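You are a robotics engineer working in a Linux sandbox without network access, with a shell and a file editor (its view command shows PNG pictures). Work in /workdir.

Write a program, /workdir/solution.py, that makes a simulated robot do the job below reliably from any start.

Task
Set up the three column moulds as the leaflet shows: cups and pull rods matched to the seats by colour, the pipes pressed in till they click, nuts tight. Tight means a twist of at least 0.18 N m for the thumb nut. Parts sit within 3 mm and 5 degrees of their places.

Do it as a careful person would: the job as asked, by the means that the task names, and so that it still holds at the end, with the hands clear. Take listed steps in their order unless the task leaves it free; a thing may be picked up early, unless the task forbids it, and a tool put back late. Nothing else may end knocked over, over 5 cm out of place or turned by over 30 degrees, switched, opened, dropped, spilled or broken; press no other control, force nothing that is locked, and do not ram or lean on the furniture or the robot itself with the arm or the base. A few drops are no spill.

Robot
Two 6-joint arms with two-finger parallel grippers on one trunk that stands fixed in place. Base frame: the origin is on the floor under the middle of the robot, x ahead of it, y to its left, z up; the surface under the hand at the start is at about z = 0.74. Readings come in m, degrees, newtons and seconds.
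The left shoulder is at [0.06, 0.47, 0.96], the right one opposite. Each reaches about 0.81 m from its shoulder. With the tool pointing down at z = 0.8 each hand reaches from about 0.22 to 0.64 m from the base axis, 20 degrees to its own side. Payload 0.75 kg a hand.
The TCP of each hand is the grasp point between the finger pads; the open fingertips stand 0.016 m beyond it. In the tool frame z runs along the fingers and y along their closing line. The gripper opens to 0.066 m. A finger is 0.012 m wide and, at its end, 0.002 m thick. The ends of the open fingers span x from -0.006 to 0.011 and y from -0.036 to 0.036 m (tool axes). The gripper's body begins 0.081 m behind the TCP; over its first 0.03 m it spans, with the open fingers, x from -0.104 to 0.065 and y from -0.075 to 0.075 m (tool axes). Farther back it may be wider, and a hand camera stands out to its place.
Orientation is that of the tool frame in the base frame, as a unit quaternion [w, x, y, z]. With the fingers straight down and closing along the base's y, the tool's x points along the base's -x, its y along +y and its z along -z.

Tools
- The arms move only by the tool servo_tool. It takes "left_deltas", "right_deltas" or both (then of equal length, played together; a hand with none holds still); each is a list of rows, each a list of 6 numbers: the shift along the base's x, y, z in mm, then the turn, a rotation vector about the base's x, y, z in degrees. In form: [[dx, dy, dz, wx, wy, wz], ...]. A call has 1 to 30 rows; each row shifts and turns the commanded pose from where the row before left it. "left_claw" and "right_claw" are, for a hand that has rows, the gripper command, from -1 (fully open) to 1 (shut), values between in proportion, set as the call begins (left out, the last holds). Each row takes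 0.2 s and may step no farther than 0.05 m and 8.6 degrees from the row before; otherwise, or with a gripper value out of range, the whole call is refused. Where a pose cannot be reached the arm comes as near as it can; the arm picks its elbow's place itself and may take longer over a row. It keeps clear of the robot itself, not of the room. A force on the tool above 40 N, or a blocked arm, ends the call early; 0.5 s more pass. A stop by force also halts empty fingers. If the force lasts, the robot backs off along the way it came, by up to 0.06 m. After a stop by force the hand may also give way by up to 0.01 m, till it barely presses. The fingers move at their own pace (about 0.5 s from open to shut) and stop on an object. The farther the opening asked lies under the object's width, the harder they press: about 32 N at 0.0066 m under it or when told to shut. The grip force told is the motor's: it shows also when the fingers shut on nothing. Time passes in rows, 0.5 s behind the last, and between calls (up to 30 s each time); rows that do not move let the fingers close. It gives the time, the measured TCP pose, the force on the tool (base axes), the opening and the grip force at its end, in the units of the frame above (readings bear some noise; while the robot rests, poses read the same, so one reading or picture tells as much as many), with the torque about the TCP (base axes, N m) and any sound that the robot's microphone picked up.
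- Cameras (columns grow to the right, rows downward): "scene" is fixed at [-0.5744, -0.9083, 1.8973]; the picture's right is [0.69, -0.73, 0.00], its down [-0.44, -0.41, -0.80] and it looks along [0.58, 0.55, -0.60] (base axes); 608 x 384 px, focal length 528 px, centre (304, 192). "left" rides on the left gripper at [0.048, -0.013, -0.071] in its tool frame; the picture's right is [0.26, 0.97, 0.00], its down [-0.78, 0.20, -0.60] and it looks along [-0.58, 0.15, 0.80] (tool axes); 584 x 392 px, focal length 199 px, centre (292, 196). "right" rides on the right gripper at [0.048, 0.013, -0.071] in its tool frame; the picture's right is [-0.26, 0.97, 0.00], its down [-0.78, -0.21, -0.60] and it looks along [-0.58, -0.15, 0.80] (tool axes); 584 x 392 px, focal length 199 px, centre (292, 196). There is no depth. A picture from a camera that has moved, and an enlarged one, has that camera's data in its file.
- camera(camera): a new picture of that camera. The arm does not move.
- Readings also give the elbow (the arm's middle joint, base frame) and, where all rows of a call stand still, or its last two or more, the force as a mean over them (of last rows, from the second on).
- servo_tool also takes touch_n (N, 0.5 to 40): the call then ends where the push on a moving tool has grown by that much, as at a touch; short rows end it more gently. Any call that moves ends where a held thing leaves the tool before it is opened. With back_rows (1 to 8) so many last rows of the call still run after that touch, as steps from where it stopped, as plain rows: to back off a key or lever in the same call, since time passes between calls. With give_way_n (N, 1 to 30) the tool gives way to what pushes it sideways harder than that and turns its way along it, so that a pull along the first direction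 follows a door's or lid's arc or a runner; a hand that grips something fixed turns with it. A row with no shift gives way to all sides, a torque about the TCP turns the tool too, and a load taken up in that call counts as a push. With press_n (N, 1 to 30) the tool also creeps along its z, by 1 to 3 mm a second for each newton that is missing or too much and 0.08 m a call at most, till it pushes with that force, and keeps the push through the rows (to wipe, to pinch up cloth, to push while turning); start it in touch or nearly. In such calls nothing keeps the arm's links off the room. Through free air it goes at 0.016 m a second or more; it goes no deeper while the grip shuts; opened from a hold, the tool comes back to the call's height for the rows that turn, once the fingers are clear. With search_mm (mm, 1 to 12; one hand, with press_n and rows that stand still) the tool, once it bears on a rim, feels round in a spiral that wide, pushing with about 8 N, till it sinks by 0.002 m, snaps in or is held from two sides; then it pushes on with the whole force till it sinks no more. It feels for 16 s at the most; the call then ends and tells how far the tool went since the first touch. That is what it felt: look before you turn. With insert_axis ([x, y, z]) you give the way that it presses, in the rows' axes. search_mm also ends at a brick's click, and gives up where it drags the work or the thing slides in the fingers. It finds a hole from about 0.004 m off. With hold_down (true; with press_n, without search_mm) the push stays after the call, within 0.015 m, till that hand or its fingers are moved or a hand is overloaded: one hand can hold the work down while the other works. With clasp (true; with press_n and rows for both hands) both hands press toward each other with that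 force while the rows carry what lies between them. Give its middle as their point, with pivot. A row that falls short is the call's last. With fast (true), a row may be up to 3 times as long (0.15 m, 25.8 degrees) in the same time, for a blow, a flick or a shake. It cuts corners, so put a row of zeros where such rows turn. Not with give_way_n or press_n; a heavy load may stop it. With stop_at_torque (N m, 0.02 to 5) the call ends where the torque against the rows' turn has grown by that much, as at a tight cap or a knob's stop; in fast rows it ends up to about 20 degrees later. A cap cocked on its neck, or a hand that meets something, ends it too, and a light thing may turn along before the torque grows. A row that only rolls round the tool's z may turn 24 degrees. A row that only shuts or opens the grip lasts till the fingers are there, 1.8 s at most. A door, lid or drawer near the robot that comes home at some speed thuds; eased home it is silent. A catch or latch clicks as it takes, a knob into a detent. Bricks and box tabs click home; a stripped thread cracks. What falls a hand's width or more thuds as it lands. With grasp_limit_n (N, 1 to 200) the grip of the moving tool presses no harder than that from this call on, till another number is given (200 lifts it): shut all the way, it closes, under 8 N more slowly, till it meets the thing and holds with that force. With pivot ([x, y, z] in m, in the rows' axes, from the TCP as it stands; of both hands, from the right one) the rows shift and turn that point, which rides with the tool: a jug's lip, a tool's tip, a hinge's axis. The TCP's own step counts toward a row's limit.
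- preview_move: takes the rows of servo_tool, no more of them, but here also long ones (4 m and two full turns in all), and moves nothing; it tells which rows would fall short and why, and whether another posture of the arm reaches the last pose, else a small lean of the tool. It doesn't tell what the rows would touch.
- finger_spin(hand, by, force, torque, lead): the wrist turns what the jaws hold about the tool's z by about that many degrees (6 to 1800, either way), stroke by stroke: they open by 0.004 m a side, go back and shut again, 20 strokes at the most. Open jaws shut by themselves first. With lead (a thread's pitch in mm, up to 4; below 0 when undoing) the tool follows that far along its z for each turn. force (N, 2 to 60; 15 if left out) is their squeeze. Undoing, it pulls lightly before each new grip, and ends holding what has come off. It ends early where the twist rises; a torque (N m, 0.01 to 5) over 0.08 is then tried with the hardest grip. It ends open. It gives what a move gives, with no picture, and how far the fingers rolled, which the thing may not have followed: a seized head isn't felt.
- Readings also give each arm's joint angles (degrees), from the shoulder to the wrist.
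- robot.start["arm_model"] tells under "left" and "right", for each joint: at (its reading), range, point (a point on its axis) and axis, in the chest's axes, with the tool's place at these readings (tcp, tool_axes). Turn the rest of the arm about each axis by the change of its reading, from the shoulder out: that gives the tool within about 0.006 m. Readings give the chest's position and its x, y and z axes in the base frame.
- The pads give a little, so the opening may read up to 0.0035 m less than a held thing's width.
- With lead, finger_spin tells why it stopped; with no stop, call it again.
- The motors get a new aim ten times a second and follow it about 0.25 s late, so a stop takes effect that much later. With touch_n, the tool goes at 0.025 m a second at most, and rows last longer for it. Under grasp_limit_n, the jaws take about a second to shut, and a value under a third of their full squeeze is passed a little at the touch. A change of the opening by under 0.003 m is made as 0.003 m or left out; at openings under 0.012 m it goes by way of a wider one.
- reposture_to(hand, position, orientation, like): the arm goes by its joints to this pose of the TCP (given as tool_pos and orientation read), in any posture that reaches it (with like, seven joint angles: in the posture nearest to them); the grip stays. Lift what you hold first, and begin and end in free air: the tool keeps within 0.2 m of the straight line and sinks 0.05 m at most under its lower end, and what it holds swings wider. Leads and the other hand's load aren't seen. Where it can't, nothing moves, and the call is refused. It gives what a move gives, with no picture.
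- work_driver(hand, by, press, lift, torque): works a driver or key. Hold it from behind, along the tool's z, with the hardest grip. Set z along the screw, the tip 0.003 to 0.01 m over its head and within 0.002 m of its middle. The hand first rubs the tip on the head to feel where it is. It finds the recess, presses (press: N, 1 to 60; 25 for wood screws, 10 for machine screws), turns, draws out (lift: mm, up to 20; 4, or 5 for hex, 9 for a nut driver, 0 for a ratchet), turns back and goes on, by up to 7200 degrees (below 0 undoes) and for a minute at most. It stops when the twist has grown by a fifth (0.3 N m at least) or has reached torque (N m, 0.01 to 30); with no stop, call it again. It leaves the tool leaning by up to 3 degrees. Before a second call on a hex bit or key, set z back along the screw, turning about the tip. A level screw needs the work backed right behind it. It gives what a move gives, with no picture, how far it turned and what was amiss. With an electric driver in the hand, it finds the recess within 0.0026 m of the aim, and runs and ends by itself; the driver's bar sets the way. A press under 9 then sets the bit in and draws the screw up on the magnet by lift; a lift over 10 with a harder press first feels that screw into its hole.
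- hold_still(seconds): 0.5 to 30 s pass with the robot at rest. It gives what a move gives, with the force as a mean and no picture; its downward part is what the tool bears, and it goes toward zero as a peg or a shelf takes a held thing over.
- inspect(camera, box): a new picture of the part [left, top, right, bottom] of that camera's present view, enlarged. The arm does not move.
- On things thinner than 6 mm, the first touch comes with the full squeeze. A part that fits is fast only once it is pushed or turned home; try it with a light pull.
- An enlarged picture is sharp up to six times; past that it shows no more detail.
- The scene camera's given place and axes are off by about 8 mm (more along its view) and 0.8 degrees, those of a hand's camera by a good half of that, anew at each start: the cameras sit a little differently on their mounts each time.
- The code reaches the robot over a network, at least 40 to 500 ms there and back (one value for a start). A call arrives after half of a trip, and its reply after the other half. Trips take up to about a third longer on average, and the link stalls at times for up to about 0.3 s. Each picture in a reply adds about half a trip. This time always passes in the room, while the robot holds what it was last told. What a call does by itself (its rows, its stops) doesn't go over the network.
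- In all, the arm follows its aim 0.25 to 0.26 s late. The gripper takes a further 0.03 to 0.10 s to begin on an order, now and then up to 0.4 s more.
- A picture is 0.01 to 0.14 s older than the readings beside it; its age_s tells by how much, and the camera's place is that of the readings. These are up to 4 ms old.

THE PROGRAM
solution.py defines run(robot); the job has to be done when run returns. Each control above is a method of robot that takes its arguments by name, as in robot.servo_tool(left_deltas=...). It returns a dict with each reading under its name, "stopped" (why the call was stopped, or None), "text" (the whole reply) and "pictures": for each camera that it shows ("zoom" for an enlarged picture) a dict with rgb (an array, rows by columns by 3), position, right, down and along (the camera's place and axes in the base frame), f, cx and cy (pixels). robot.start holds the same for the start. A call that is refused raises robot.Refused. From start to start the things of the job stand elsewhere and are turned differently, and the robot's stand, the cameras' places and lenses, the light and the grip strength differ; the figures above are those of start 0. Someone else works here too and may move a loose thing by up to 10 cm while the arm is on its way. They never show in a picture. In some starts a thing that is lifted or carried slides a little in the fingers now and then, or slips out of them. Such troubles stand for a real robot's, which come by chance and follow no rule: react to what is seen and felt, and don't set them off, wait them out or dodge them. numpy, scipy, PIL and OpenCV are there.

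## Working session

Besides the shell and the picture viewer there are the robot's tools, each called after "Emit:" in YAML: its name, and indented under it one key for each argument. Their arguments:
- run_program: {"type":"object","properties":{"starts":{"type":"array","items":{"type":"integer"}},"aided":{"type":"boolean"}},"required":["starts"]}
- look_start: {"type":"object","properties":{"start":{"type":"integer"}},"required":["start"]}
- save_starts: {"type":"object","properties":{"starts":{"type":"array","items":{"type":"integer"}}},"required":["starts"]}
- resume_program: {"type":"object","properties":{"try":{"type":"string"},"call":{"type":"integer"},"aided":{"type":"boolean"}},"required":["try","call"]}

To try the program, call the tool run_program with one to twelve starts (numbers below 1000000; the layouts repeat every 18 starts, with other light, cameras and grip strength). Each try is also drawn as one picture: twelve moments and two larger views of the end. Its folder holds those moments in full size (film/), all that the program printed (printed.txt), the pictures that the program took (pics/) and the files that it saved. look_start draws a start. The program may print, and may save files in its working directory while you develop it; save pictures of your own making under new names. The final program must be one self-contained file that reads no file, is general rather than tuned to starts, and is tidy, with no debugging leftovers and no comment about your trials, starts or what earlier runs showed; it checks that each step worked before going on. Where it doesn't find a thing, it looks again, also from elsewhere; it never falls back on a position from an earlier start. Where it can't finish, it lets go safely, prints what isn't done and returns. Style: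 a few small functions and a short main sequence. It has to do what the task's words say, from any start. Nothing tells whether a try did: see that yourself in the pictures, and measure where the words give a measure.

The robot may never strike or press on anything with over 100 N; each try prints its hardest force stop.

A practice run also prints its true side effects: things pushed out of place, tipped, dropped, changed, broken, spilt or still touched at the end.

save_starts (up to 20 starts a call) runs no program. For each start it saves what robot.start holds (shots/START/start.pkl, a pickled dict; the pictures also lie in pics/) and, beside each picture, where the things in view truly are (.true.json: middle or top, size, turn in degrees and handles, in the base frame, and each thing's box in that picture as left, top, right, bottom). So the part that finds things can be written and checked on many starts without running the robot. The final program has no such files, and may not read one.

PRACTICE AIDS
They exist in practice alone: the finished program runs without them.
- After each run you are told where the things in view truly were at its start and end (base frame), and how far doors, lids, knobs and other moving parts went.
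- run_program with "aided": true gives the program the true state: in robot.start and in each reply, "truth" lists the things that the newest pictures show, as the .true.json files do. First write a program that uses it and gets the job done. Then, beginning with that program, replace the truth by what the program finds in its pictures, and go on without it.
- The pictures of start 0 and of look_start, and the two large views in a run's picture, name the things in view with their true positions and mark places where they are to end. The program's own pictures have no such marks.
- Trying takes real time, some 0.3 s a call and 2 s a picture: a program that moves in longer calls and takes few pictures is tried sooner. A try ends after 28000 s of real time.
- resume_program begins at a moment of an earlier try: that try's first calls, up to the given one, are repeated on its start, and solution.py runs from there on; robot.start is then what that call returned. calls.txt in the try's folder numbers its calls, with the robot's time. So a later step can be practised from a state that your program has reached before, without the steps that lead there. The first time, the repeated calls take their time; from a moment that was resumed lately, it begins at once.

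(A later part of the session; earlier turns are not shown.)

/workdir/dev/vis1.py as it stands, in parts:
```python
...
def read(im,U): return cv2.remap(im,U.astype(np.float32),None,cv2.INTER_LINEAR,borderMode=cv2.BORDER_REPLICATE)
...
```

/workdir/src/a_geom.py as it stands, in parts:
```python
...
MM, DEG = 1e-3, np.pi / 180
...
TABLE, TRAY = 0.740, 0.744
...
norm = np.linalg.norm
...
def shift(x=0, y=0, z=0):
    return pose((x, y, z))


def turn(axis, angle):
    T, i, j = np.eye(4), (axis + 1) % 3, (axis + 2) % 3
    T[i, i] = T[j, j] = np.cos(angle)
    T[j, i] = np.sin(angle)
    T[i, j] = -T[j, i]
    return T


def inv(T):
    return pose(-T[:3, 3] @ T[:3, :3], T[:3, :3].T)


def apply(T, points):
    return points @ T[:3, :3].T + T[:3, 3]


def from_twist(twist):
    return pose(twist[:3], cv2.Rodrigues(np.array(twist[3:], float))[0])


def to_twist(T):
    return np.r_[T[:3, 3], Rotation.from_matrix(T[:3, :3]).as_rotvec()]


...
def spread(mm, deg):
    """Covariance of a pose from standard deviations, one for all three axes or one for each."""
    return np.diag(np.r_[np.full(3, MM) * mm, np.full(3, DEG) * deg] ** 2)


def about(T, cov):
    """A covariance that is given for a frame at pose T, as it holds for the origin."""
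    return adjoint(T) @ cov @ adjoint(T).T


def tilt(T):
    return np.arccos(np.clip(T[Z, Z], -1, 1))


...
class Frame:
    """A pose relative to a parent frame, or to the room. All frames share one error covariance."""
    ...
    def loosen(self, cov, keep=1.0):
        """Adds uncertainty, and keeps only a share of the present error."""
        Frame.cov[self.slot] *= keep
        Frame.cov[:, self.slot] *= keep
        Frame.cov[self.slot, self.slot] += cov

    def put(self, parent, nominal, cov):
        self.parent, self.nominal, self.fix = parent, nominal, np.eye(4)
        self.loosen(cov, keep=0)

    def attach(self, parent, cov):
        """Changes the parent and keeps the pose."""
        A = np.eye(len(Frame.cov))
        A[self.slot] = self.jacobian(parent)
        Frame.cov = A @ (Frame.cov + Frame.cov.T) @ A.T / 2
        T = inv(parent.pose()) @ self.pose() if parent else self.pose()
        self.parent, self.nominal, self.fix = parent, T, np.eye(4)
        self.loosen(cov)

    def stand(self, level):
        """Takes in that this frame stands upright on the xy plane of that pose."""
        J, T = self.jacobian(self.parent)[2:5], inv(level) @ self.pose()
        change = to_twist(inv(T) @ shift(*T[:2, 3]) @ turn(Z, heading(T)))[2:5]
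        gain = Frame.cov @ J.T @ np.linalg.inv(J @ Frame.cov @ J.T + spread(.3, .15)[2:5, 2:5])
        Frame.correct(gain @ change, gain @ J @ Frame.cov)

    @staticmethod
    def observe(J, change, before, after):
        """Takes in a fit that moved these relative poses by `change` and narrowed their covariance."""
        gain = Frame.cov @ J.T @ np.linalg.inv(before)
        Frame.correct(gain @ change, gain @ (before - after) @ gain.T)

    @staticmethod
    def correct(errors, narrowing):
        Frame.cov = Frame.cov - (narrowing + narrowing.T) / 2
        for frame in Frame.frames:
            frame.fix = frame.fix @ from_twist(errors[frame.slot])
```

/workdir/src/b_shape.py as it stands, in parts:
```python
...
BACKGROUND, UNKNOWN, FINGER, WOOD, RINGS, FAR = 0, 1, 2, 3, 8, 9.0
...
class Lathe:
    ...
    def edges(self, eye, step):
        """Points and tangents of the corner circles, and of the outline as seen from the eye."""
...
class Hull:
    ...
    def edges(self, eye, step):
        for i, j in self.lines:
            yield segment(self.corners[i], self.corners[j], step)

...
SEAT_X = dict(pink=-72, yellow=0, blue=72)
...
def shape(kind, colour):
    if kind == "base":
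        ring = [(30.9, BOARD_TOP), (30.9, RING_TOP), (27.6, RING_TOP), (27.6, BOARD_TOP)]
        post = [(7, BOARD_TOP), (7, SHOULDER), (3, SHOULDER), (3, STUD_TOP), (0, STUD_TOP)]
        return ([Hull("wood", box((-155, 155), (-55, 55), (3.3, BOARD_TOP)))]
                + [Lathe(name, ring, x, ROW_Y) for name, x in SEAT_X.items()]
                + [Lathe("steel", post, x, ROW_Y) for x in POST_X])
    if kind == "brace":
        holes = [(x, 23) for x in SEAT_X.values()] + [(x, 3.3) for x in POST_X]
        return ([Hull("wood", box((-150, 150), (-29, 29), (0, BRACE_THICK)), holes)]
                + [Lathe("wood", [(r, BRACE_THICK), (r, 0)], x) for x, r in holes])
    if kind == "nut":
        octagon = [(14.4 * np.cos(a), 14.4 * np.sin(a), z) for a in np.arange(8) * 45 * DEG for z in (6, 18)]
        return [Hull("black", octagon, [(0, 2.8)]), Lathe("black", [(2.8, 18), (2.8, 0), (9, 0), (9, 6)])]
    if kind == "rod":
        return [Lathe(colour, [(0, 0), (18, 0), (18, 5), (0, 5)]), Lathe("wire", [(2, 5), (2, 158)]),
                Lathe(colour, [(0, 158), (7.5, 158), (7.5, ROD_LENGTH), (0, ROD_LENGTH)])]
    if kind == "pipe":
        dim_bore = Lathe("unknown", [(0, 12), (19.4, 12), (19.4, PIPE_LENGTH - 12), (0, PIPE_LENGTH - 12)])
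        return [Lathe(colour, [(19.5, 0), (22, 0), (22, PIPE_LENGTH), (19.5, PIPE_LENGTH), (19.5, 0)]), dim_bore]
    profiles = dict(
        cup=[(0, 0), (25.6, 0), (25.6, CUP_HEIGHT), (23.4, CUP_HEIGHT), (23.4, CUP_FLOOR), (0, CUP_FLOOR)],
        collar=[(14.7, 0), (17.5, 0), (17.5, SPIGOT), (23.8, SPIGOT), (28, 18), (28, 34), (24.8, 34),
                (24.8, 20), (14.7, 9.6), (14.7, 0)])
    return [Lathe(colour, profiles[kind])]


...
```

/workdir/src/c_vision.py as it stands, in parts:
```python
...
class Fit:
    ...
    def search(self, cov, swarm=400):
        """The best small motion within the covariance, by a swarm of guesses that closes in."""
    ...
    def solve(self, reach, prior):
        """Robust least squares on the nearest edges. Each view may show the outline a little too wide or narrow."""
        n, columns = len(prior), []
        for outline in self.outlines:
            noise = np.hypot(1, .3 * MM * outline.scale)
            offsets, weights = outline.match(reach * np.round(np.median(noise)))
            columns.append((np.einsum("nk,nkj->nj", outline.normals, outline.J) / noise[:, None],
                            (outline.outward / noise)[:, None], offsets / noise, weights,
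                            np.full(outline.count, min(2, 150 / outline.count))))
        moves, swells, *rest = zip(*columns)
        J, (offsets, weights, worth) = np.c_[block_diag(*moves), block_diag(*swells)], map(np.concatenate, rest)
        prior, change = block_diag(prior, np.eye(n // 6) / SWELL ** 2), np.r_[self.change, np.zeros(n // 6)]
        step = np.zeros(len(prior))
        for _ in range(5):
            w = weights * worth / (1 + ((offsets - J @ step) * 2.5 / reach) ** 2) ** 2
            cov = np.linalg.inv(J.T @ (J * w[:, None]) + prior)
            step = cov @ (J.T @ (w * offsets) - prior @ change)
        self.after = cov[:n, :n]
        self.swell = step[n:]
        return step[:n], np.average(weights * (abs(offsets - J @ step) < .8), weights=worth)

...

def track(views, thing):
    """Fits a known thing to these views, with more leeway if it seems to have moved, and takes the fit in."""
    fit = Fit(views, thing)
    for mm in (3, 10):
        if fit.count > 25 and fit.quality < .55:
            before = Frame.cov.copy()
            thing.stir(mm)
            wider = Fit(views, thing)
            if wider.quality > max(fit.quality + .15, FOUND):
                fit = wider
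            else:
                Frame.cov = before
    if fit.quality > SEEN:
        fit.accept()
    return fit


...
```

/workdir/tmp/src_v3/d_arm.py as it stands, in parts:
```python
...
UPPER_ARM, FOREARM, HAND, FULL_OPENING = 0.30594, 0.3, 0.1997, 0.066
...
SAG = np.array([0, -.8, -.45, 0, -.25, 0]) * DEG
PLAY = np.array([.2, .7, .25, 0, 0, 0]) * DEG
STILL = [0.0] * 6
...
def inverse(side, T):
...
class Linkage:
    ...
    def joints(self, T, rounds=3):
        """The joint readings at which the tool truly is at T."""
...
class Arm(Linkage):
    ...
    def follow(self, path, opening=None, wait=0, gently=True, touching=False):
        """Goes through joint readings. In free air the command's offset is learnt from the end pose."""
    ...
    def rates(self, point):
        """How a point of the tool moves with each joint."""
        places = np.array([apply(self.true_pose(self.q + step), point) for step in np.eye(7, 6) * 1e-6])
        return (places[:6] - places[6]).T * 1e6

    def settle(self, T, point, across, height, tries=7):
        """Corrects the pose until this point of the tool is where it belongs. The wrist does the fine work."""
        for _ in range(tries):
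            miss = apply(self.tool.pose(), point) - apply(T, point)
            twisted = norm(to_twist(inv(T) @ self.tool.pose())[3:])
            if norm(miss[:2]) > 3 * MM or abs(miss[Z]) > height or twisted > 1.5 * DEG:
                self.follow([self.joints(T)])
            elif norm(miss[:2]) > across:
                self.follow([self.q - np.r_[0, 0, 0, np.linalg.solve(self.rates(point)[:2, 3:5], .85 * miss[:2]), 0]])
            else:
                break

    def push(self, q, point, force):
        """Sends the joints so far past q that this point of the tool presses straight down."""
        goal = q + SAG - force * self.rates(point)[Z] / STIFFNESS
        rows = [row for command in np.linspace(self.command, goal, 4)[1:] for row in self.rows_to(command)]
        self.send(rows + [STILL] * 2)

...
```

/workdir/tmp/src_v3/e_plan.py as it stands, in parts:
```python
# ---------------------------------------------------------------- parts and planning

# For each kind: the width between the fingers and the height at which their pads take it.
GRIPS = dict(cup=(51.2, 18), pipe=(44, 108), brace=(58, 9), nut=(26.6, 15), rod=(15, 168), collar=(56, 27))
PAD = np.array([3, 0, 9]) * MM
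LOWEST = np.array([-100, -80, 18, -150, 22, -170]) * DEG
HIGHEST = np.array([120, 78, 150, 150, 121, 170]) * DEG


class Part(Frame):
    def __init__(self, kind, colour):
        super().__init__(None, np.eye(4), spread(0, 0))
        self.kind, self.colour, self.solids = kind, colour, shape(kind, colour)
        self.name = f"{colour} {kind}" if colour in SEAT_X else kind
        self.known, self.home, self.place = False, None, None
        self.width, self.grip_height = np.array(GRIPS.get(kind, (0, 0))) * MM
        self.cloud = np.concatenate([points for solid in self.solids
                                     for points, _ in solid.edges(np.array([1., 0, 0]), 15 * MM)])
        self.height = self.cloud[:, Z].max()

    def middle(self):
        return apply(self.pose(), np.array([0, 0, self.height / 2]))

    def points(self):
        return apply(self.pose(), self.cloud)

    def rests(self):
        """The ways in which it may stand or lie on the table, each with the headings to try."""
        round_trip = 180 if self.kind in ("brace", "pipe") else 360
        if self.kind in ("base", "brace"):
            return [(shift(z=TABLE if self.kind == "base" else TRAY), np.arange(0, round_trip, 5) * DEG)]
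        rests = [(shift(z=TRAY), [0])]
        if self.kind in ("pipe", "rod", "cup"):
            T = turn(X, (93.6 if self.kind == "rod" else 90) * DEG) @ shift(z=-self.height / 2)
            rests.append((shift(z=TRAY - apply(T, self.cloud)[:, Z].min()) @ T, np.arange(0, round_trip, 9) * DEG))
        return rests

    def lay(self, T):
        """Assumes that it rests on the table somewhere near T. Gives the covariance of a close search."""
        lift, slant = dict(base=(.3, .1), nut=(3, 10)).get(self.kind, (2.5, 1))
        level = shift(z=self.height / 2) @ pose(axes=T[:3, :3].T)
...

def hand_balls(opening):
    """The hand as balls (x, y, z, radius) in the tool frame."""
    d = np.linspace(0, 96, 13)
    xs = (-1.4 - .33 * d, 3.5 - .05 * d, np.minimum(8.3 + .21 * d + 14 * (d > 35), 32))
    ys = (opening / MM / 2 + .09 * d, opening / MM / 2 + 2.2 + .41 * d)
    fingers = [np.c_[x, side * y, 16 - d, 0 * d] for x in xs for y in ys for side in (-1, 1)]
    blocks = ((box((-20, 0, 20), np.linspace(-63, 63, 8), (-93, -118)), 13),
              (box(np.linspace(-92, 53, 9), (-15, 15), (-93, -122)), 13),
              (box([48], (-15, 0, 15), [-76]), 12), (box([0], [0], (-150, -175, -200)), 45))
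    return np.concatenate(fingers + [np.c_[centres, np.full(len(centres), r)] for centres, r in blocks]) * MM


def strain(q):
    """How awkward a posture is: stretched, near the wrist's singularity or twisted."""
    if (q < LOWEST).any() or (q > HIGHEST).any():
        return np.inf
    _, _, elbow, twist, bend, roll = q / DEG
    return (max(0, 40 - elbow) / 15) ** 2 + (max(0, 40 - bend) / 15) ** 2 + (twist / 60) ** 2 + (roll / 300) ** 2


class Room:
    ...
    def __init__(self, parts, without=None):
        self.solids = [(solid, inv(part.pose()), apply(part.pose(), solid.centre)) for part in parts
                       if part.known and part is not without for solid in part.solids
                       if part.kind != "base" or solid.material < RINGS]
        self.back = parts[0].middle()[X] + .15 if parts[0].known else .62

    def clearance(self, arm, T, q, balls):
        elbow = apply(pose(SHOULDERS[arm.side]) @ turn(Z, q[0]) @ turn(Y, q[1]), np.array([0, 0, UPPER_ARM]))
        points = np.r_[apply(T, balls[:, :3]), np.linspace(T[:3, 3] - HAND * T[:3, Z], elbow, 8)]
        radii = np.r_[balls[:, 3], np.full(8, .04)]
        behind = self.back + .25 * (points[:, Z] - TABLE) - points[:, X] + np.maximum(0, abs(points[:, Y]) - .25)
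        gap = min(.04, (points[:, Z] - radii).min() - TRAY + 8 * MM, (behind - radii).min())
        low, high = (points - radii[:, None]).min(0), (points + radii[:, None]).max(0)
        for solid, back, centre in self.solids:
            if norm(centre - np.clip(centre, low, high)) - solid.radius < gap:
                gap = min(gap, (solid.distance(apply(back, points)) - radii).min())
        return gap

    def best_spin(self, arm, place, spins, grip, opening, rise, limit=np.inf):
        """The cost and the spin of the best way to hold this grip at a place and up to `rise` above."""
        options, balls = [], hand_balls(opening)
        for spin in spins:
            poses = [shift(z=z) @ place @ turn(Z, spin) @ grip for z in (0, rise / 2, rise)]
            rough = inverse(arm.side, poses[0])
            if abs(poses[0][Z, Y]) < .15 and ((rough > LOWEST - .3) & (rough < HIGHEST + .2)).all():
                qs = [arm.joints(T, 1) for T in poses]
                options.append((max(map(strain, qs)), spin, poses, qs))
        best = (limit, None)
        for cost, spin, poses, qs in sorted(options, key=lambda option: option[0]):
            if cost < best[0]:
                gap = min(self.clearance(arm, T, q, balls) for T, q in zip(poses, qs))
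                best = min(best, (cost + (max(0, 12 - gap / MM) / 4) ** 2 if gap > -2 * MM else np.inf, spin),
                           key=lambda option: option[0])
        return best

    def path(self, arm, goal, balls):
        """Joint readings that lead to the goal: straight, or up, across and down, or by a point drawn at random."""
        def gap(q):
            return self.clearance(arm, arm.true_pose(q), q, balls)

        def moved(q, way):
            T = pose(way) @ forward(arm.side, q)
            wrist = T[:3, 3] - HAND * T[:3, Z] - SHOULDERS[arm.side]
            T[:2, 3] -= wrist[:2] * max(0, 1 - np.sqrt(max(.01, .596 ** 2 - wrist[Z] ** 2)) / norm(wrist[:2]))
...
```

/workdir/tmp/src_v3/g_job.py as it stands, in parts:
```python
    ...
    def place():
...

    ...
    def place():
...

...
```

```bash
cd /workdir; python3 - <<'EOF'
import re
def sub(f,a,b,n=1):
    s=open(f).read(); assert a in s,(f,a); open(f,'w').write(s.replace(a,b,n))
# a_geom
s=open('src/a_geom.py').read()
i=s.index('    def stand(self, level):'); 
s=s[:i]+'''    @staticmethod
    def observe(J, change, before, after):
        """Takes in a fit that moved these relative poses by `change` and narrowed their covariance."""
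        gain = Frame.cov @ J.T @ np.linalg.inv(before)
        narrowing, errors = gain @ (before - after) @ gain.T, gain @ change
        Frame.cov = Frame.cov - (narrowing + narrowing.T) / 2
        for frame in Frame.frames:
            frame.fix = frame.fix @ from_twist(errors[frame.slot])


'''
i=s.index('    def attach(self, parent, cov):'); j=s.index('    @staticmethod')
s=s[:i]+s[j:]
open('src/a_geom.py','w').write(s)
# b_shape
sub('src/b_shape.py','for a in np.arange(8) * 45 * DEG for z','for a in np.arange(22.5, 360, 45) * DEG for z')
# c_vision
sub('src/c_vision.py','def track(views, thing):','def track(views, thing, leeways=()):')
sub('src/c_vision.py','    for mm in (3, 10):\n','    for mm in leeways:\n')
sub('src/c_vision.py','        self.swell = step[n:]\n','        self.swell = step[n:]  # dev\n')
# d_arm
sub('src/d_arm.py','PLAY = np.array([.2, .7, .25, 0, 0, 0])','PLAY = np.array([.2, .6, .1, 0, 0, 0])')
s=open('src/d_arm.py').read()
i=s.index('    def settle('); j=s.index('    def push(')
s=s[:i]+'''    def settle(self, T, point, across, below, above):
        """Corrects the pose until this point of the tool is where it belongs. The wrist does the fine work."""
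        for tries in range(7):
            miss = apply(self.tool.pose(), point) - apply(T, point)
            twisted = norm(to_twist(inv(T) @ self.tool.pose())[3:])
            rough = norm(miss[:2]) > 3 * MM or miss[Z] > above or twisted > 1.5 * DEG
            if miss[Z] < -below or rough and tries < 4:
                self.follow([self.joints(T)])
            elif norm(miss[:2]) > across:
                nudge = np.linalg.solve(self.rates(point)[:2, 3:5], .85 * miss[:2])
                self.follow([self.q - np.r_[0, 0, 0, np.clip(nudge, -2 * DEG, 2 * DEG), 0]])
            else:
                break

'''+s[j:]
open('src/d_arm.py','w').write(s)
# e_plan
s=open('src/e_plan.py').read()
j=s.index('def hand_balls(')
s='''# ---------------------------------------------------------------- parts and planning

# For each kind: the width between the fingers, and the heights at which their pads take it from above and from below.
GRIPS = dict(cup=(51.2, 18, 9), pipe=(44, 108, 108), brace=(58, 9, 9), nut=(26.6, 15, 9), rod=(15, 168, 168),
             collar=(56, 27, 23))
PAD = np.array([3, 0, 9]) * MM
LOWEST = np.array([-100, -80, 18, -150, 22, -170]) * DEG
HIGHEST = np.array([120, 78, 150, 150, 121, 170]) * DEG


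class Part(Frame):
    """A part, with its origin at its foot. `give` is how its pose may change for each mm that it is pushed."""

    def __init__(self, kind, colour):
        super().__init__(None, np.eye(4), spread(0, 0))
        self.kind, self.colour, self.solids = kind, colour, shape(kind, colour)
        self.name = f"{colour} {kind}" if colour in SEAT_X else kind
        self.known = self.upset = self.clicked = False
        self.home = self.goal = self.place = None
        self.width, *self.grip_heights = np.array(GRIPS.get(kind, (0, 0, 0))) * MM
        self.cloud = np.concatenate([points for solid in self.solids
                                     for points, _ in solid.edges(np.array([1., 0, 0]), 15 * MM)])
        self.height, self.give = self.cloud[:, Z].max(), spread(0, 0)
        self.tried = np.zeros(2 * len(self.grips()))

    def middle(self):
        return apply(self.pose(), np.array([0, 0, self.height / 2]))

    def points(self):
        return apply(self.pose(), self.cloud)

    def flip(self):
        return shift(z=self.height) @ turn(X, np.pi)

    def rests(self):
        """The ways in which it may rest on a level surface, each with the headings that make a difference."""
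        if self.kind in ("base", "brace"):
            return [(np.eye(4), np.arange(0, 360 if self.kind == "base" else 180, 5) * DEG)]
        T = turn(X, (93.6 if self.kind == "rod" else 90) * DEG) @ shift(z=-self.height / 2)
        lying = shift(z=-apply(T, self.cloud)[:, Z].min()) @ T
        step = 9 if self.height > .1 else 20
        rests = [(np.eye(4), [0]), (lying, np.arange(0, 180 if self.kind == "pipe" else 360, step) * DEG)]
        return rests + [(self.flip(), [0])] * (self.height < .1)

    def lay(self, T):
        """Assumes that it rests somewhere near T. Gives the covariance of a close search."""
        lift, slant = dict(base=(.3, .1), nut=(3, 10)).get(self.kind, (4, 5) if self.upset else (2.5, 1))
        level, swing = shift(z=self.height / 2) @ pose(axes=T[:3, :3].T), 15 if self.height < .1 else 4
        self.put(None, T, about(level, spread((50, 50, lift), (slant, slant, 20))))
        self.give = about(level, spread((1, 1, lift / 20), (slant / 10, slant / 10, .3 if self.kind == "base" else .7)))
        return about(level, spread((5, 5, 99), (99, 99, 4 if self.kind == "brace" else swing)))

    def hang(self, parent, T, give, mm):
        """Assumes that it is at T on this parent, to within so many mm."""
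        self.put(parent, T, give * mm ** 2)
        self.give, self.known = give, True

    def lose(self):
        self.put(None, self.pose(), spread(0, 0))
        self.known, self.upset = False, True

    def stir(self, mm):
        """Allows for its having been pushed by about this much, along with what it stands on."""
        self.loosen(self.give * mm ** 2)
        if isinstance(self.parent, Part):
            self.parent.stir(mm)

    def gape(self):
        return min(FULL_OPENING, self.width + 18 * MM)

    def spins(self):
        """The turns about its axis that leave it the same."""
        return np.arange(0, 360, dict(brace=180, nut=45).get(self.kind, 15)) * DEG

    def grips(self):
        """Poses of the tool on the part, with the lean of each."""
        most = dict(brace=72, pipe=96, rod=96).get(self.kind, 168)
        offsets = np.arange(-72, 73, 18) * MM if self.kind == "brace" else [0]
        return [(lean * DEG, shift(x, 0, self.grip_heights[abs(lean) > 90]) @ turn(Y, np.pi - lean * DEG) @ pose(-PAD))
                for lean in range(-most, most + 1, 12) for x in offsets]


class Place:
    """Where a part goes: a pose on the part at another place, or on the table.

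    In mm over that pose: `entry` is the rim that the foot has to pass, `over` anything higher that is in
    the way, and `slack` how high the part may stay. `play` is how far it may lie to the side.
    """

    def __init__(self, on, nominal, parts=(), entry=0, over=0, slack=0, play=2):
        self.on, self.nominal, self.parts, self.part = on, nominal, parts, None
        self.entry, self.over, self.slack, self.play = np.array([entry, max(entry, over), slack, play]) * MM
        self.spin, self.aside = 0, np.zeros(2)

    def pose(self):
        return self.on.part.pose() @ self.nominal if self.on else self.nominal

    def aim(self, arm, z, T=np.eye(4)):
        """The tool's pose that holds its part this high over the place."""
        return shift(*self.aside, z) @ self.pose() @ T @ turn(Z, self.spin) @ inv(arm.held.pose()) @ arm.tool.pose()

    def height(self, part):
        return (part.pose() - self.pose())[Z, 3]

    def distance(self, part):
        """How far the part's middle lies beside the place's axis."""
        return norm(apply(inv(self.pose()), part.middle())[:2])

    def holds(self, part, margin=0):
        """Whether the part sits here. A part that is still held may be off by a margin more."""
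        return (tilt(inv(self.pose()) @ part.pose()) < 5 * DEG + margin / .06
                and self.distance(part) < 4 * MM + margin * (1 + part.height / .06)
                and -5 * MM < self.height(part) < self.slack + 3 * MM + margin * (self.entry > self.slack + .01))


'''+s[j:]
s=s.replace('(max(0, 40 - elbow) / 15) ** 2 + (max','(max(0, 45 - elbow) / 10) ** 2 + (max')
a=s.index('        self.solids = [(solid, inv(part.pose())'); b=s.index('    def clearance(')
s=s[:a]+'''        self.solids = [(solid, inv(part.pose()), apply(part.pose(), solid.centre)) for part in parts
                       if part.known and part is not without or part.kind == "base" for solid in part.solids
                       if part.kind != "base" or solid.material < RINGS]
        self.back = max(parts[0].middle()[X], .45) + .15

'''+s[b:]
s=s.replace('''        gap = min(.04, (points[:, Z] - radii).min() - TRAY + 8 * MM, (behind - radii).min())
''','''        above = (points[:, Z] - radii).min() - TRAY
        gap = min(.04, min(above, 3 * above) + 8 * MM, (behind - radii).min())
''')
a=s.index('    def best_spin('); b=s.index('    def path(')
s=s[:a]+'''    def best_spin(self, arm, place, spins, grip, opening, rise):
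        """The cost and the spin of the best way to hold this grip at a place and up to `rise` above."""
        options = []
        for spin in spins:
            T = place @ turn(Z, spin) @ grip
            if T[Z, Z] < -.2 and abs(T[Z, Y]) < .3 and abs(np.clip(q := inverse(arm.side, T), LOWEST, HIGHEST) - q).max() < .25:
                poses = [shift(z=z) @ T for z in (0, rise / 2, rise)]
                qs = [arm.joints(T, 1) for T in poses]
                options.append((max(map(strain, qs)) + 30 * T[Z, Y] ** 2 + T[Z, Z] + 1, spin, poses, qs))
        best, balls = (np.inf, None), hand_balls(opening) if options else None
        for cost, spin, poses, qs in sorted(options, key=lambda option: option[0]):
            if cost < best[0]:
                gap = min(self.clearance(arm, T, q, balls) for T, q in zip(poses, qs))
                best = min(best, (cost + (max(0, 12 - gap / MM) / 4) ** 2 if gap > -2 * MM else np.inf, spin),
                           key=lambda option: option[0])
        return best

'''+s[b:]
open('src/e_plan.py','w').write(s)
EOF
grep -n "attach\|\.stand(" src/[a-e]_*.py; python3 --version
```

```text
Python 3.13.15
```

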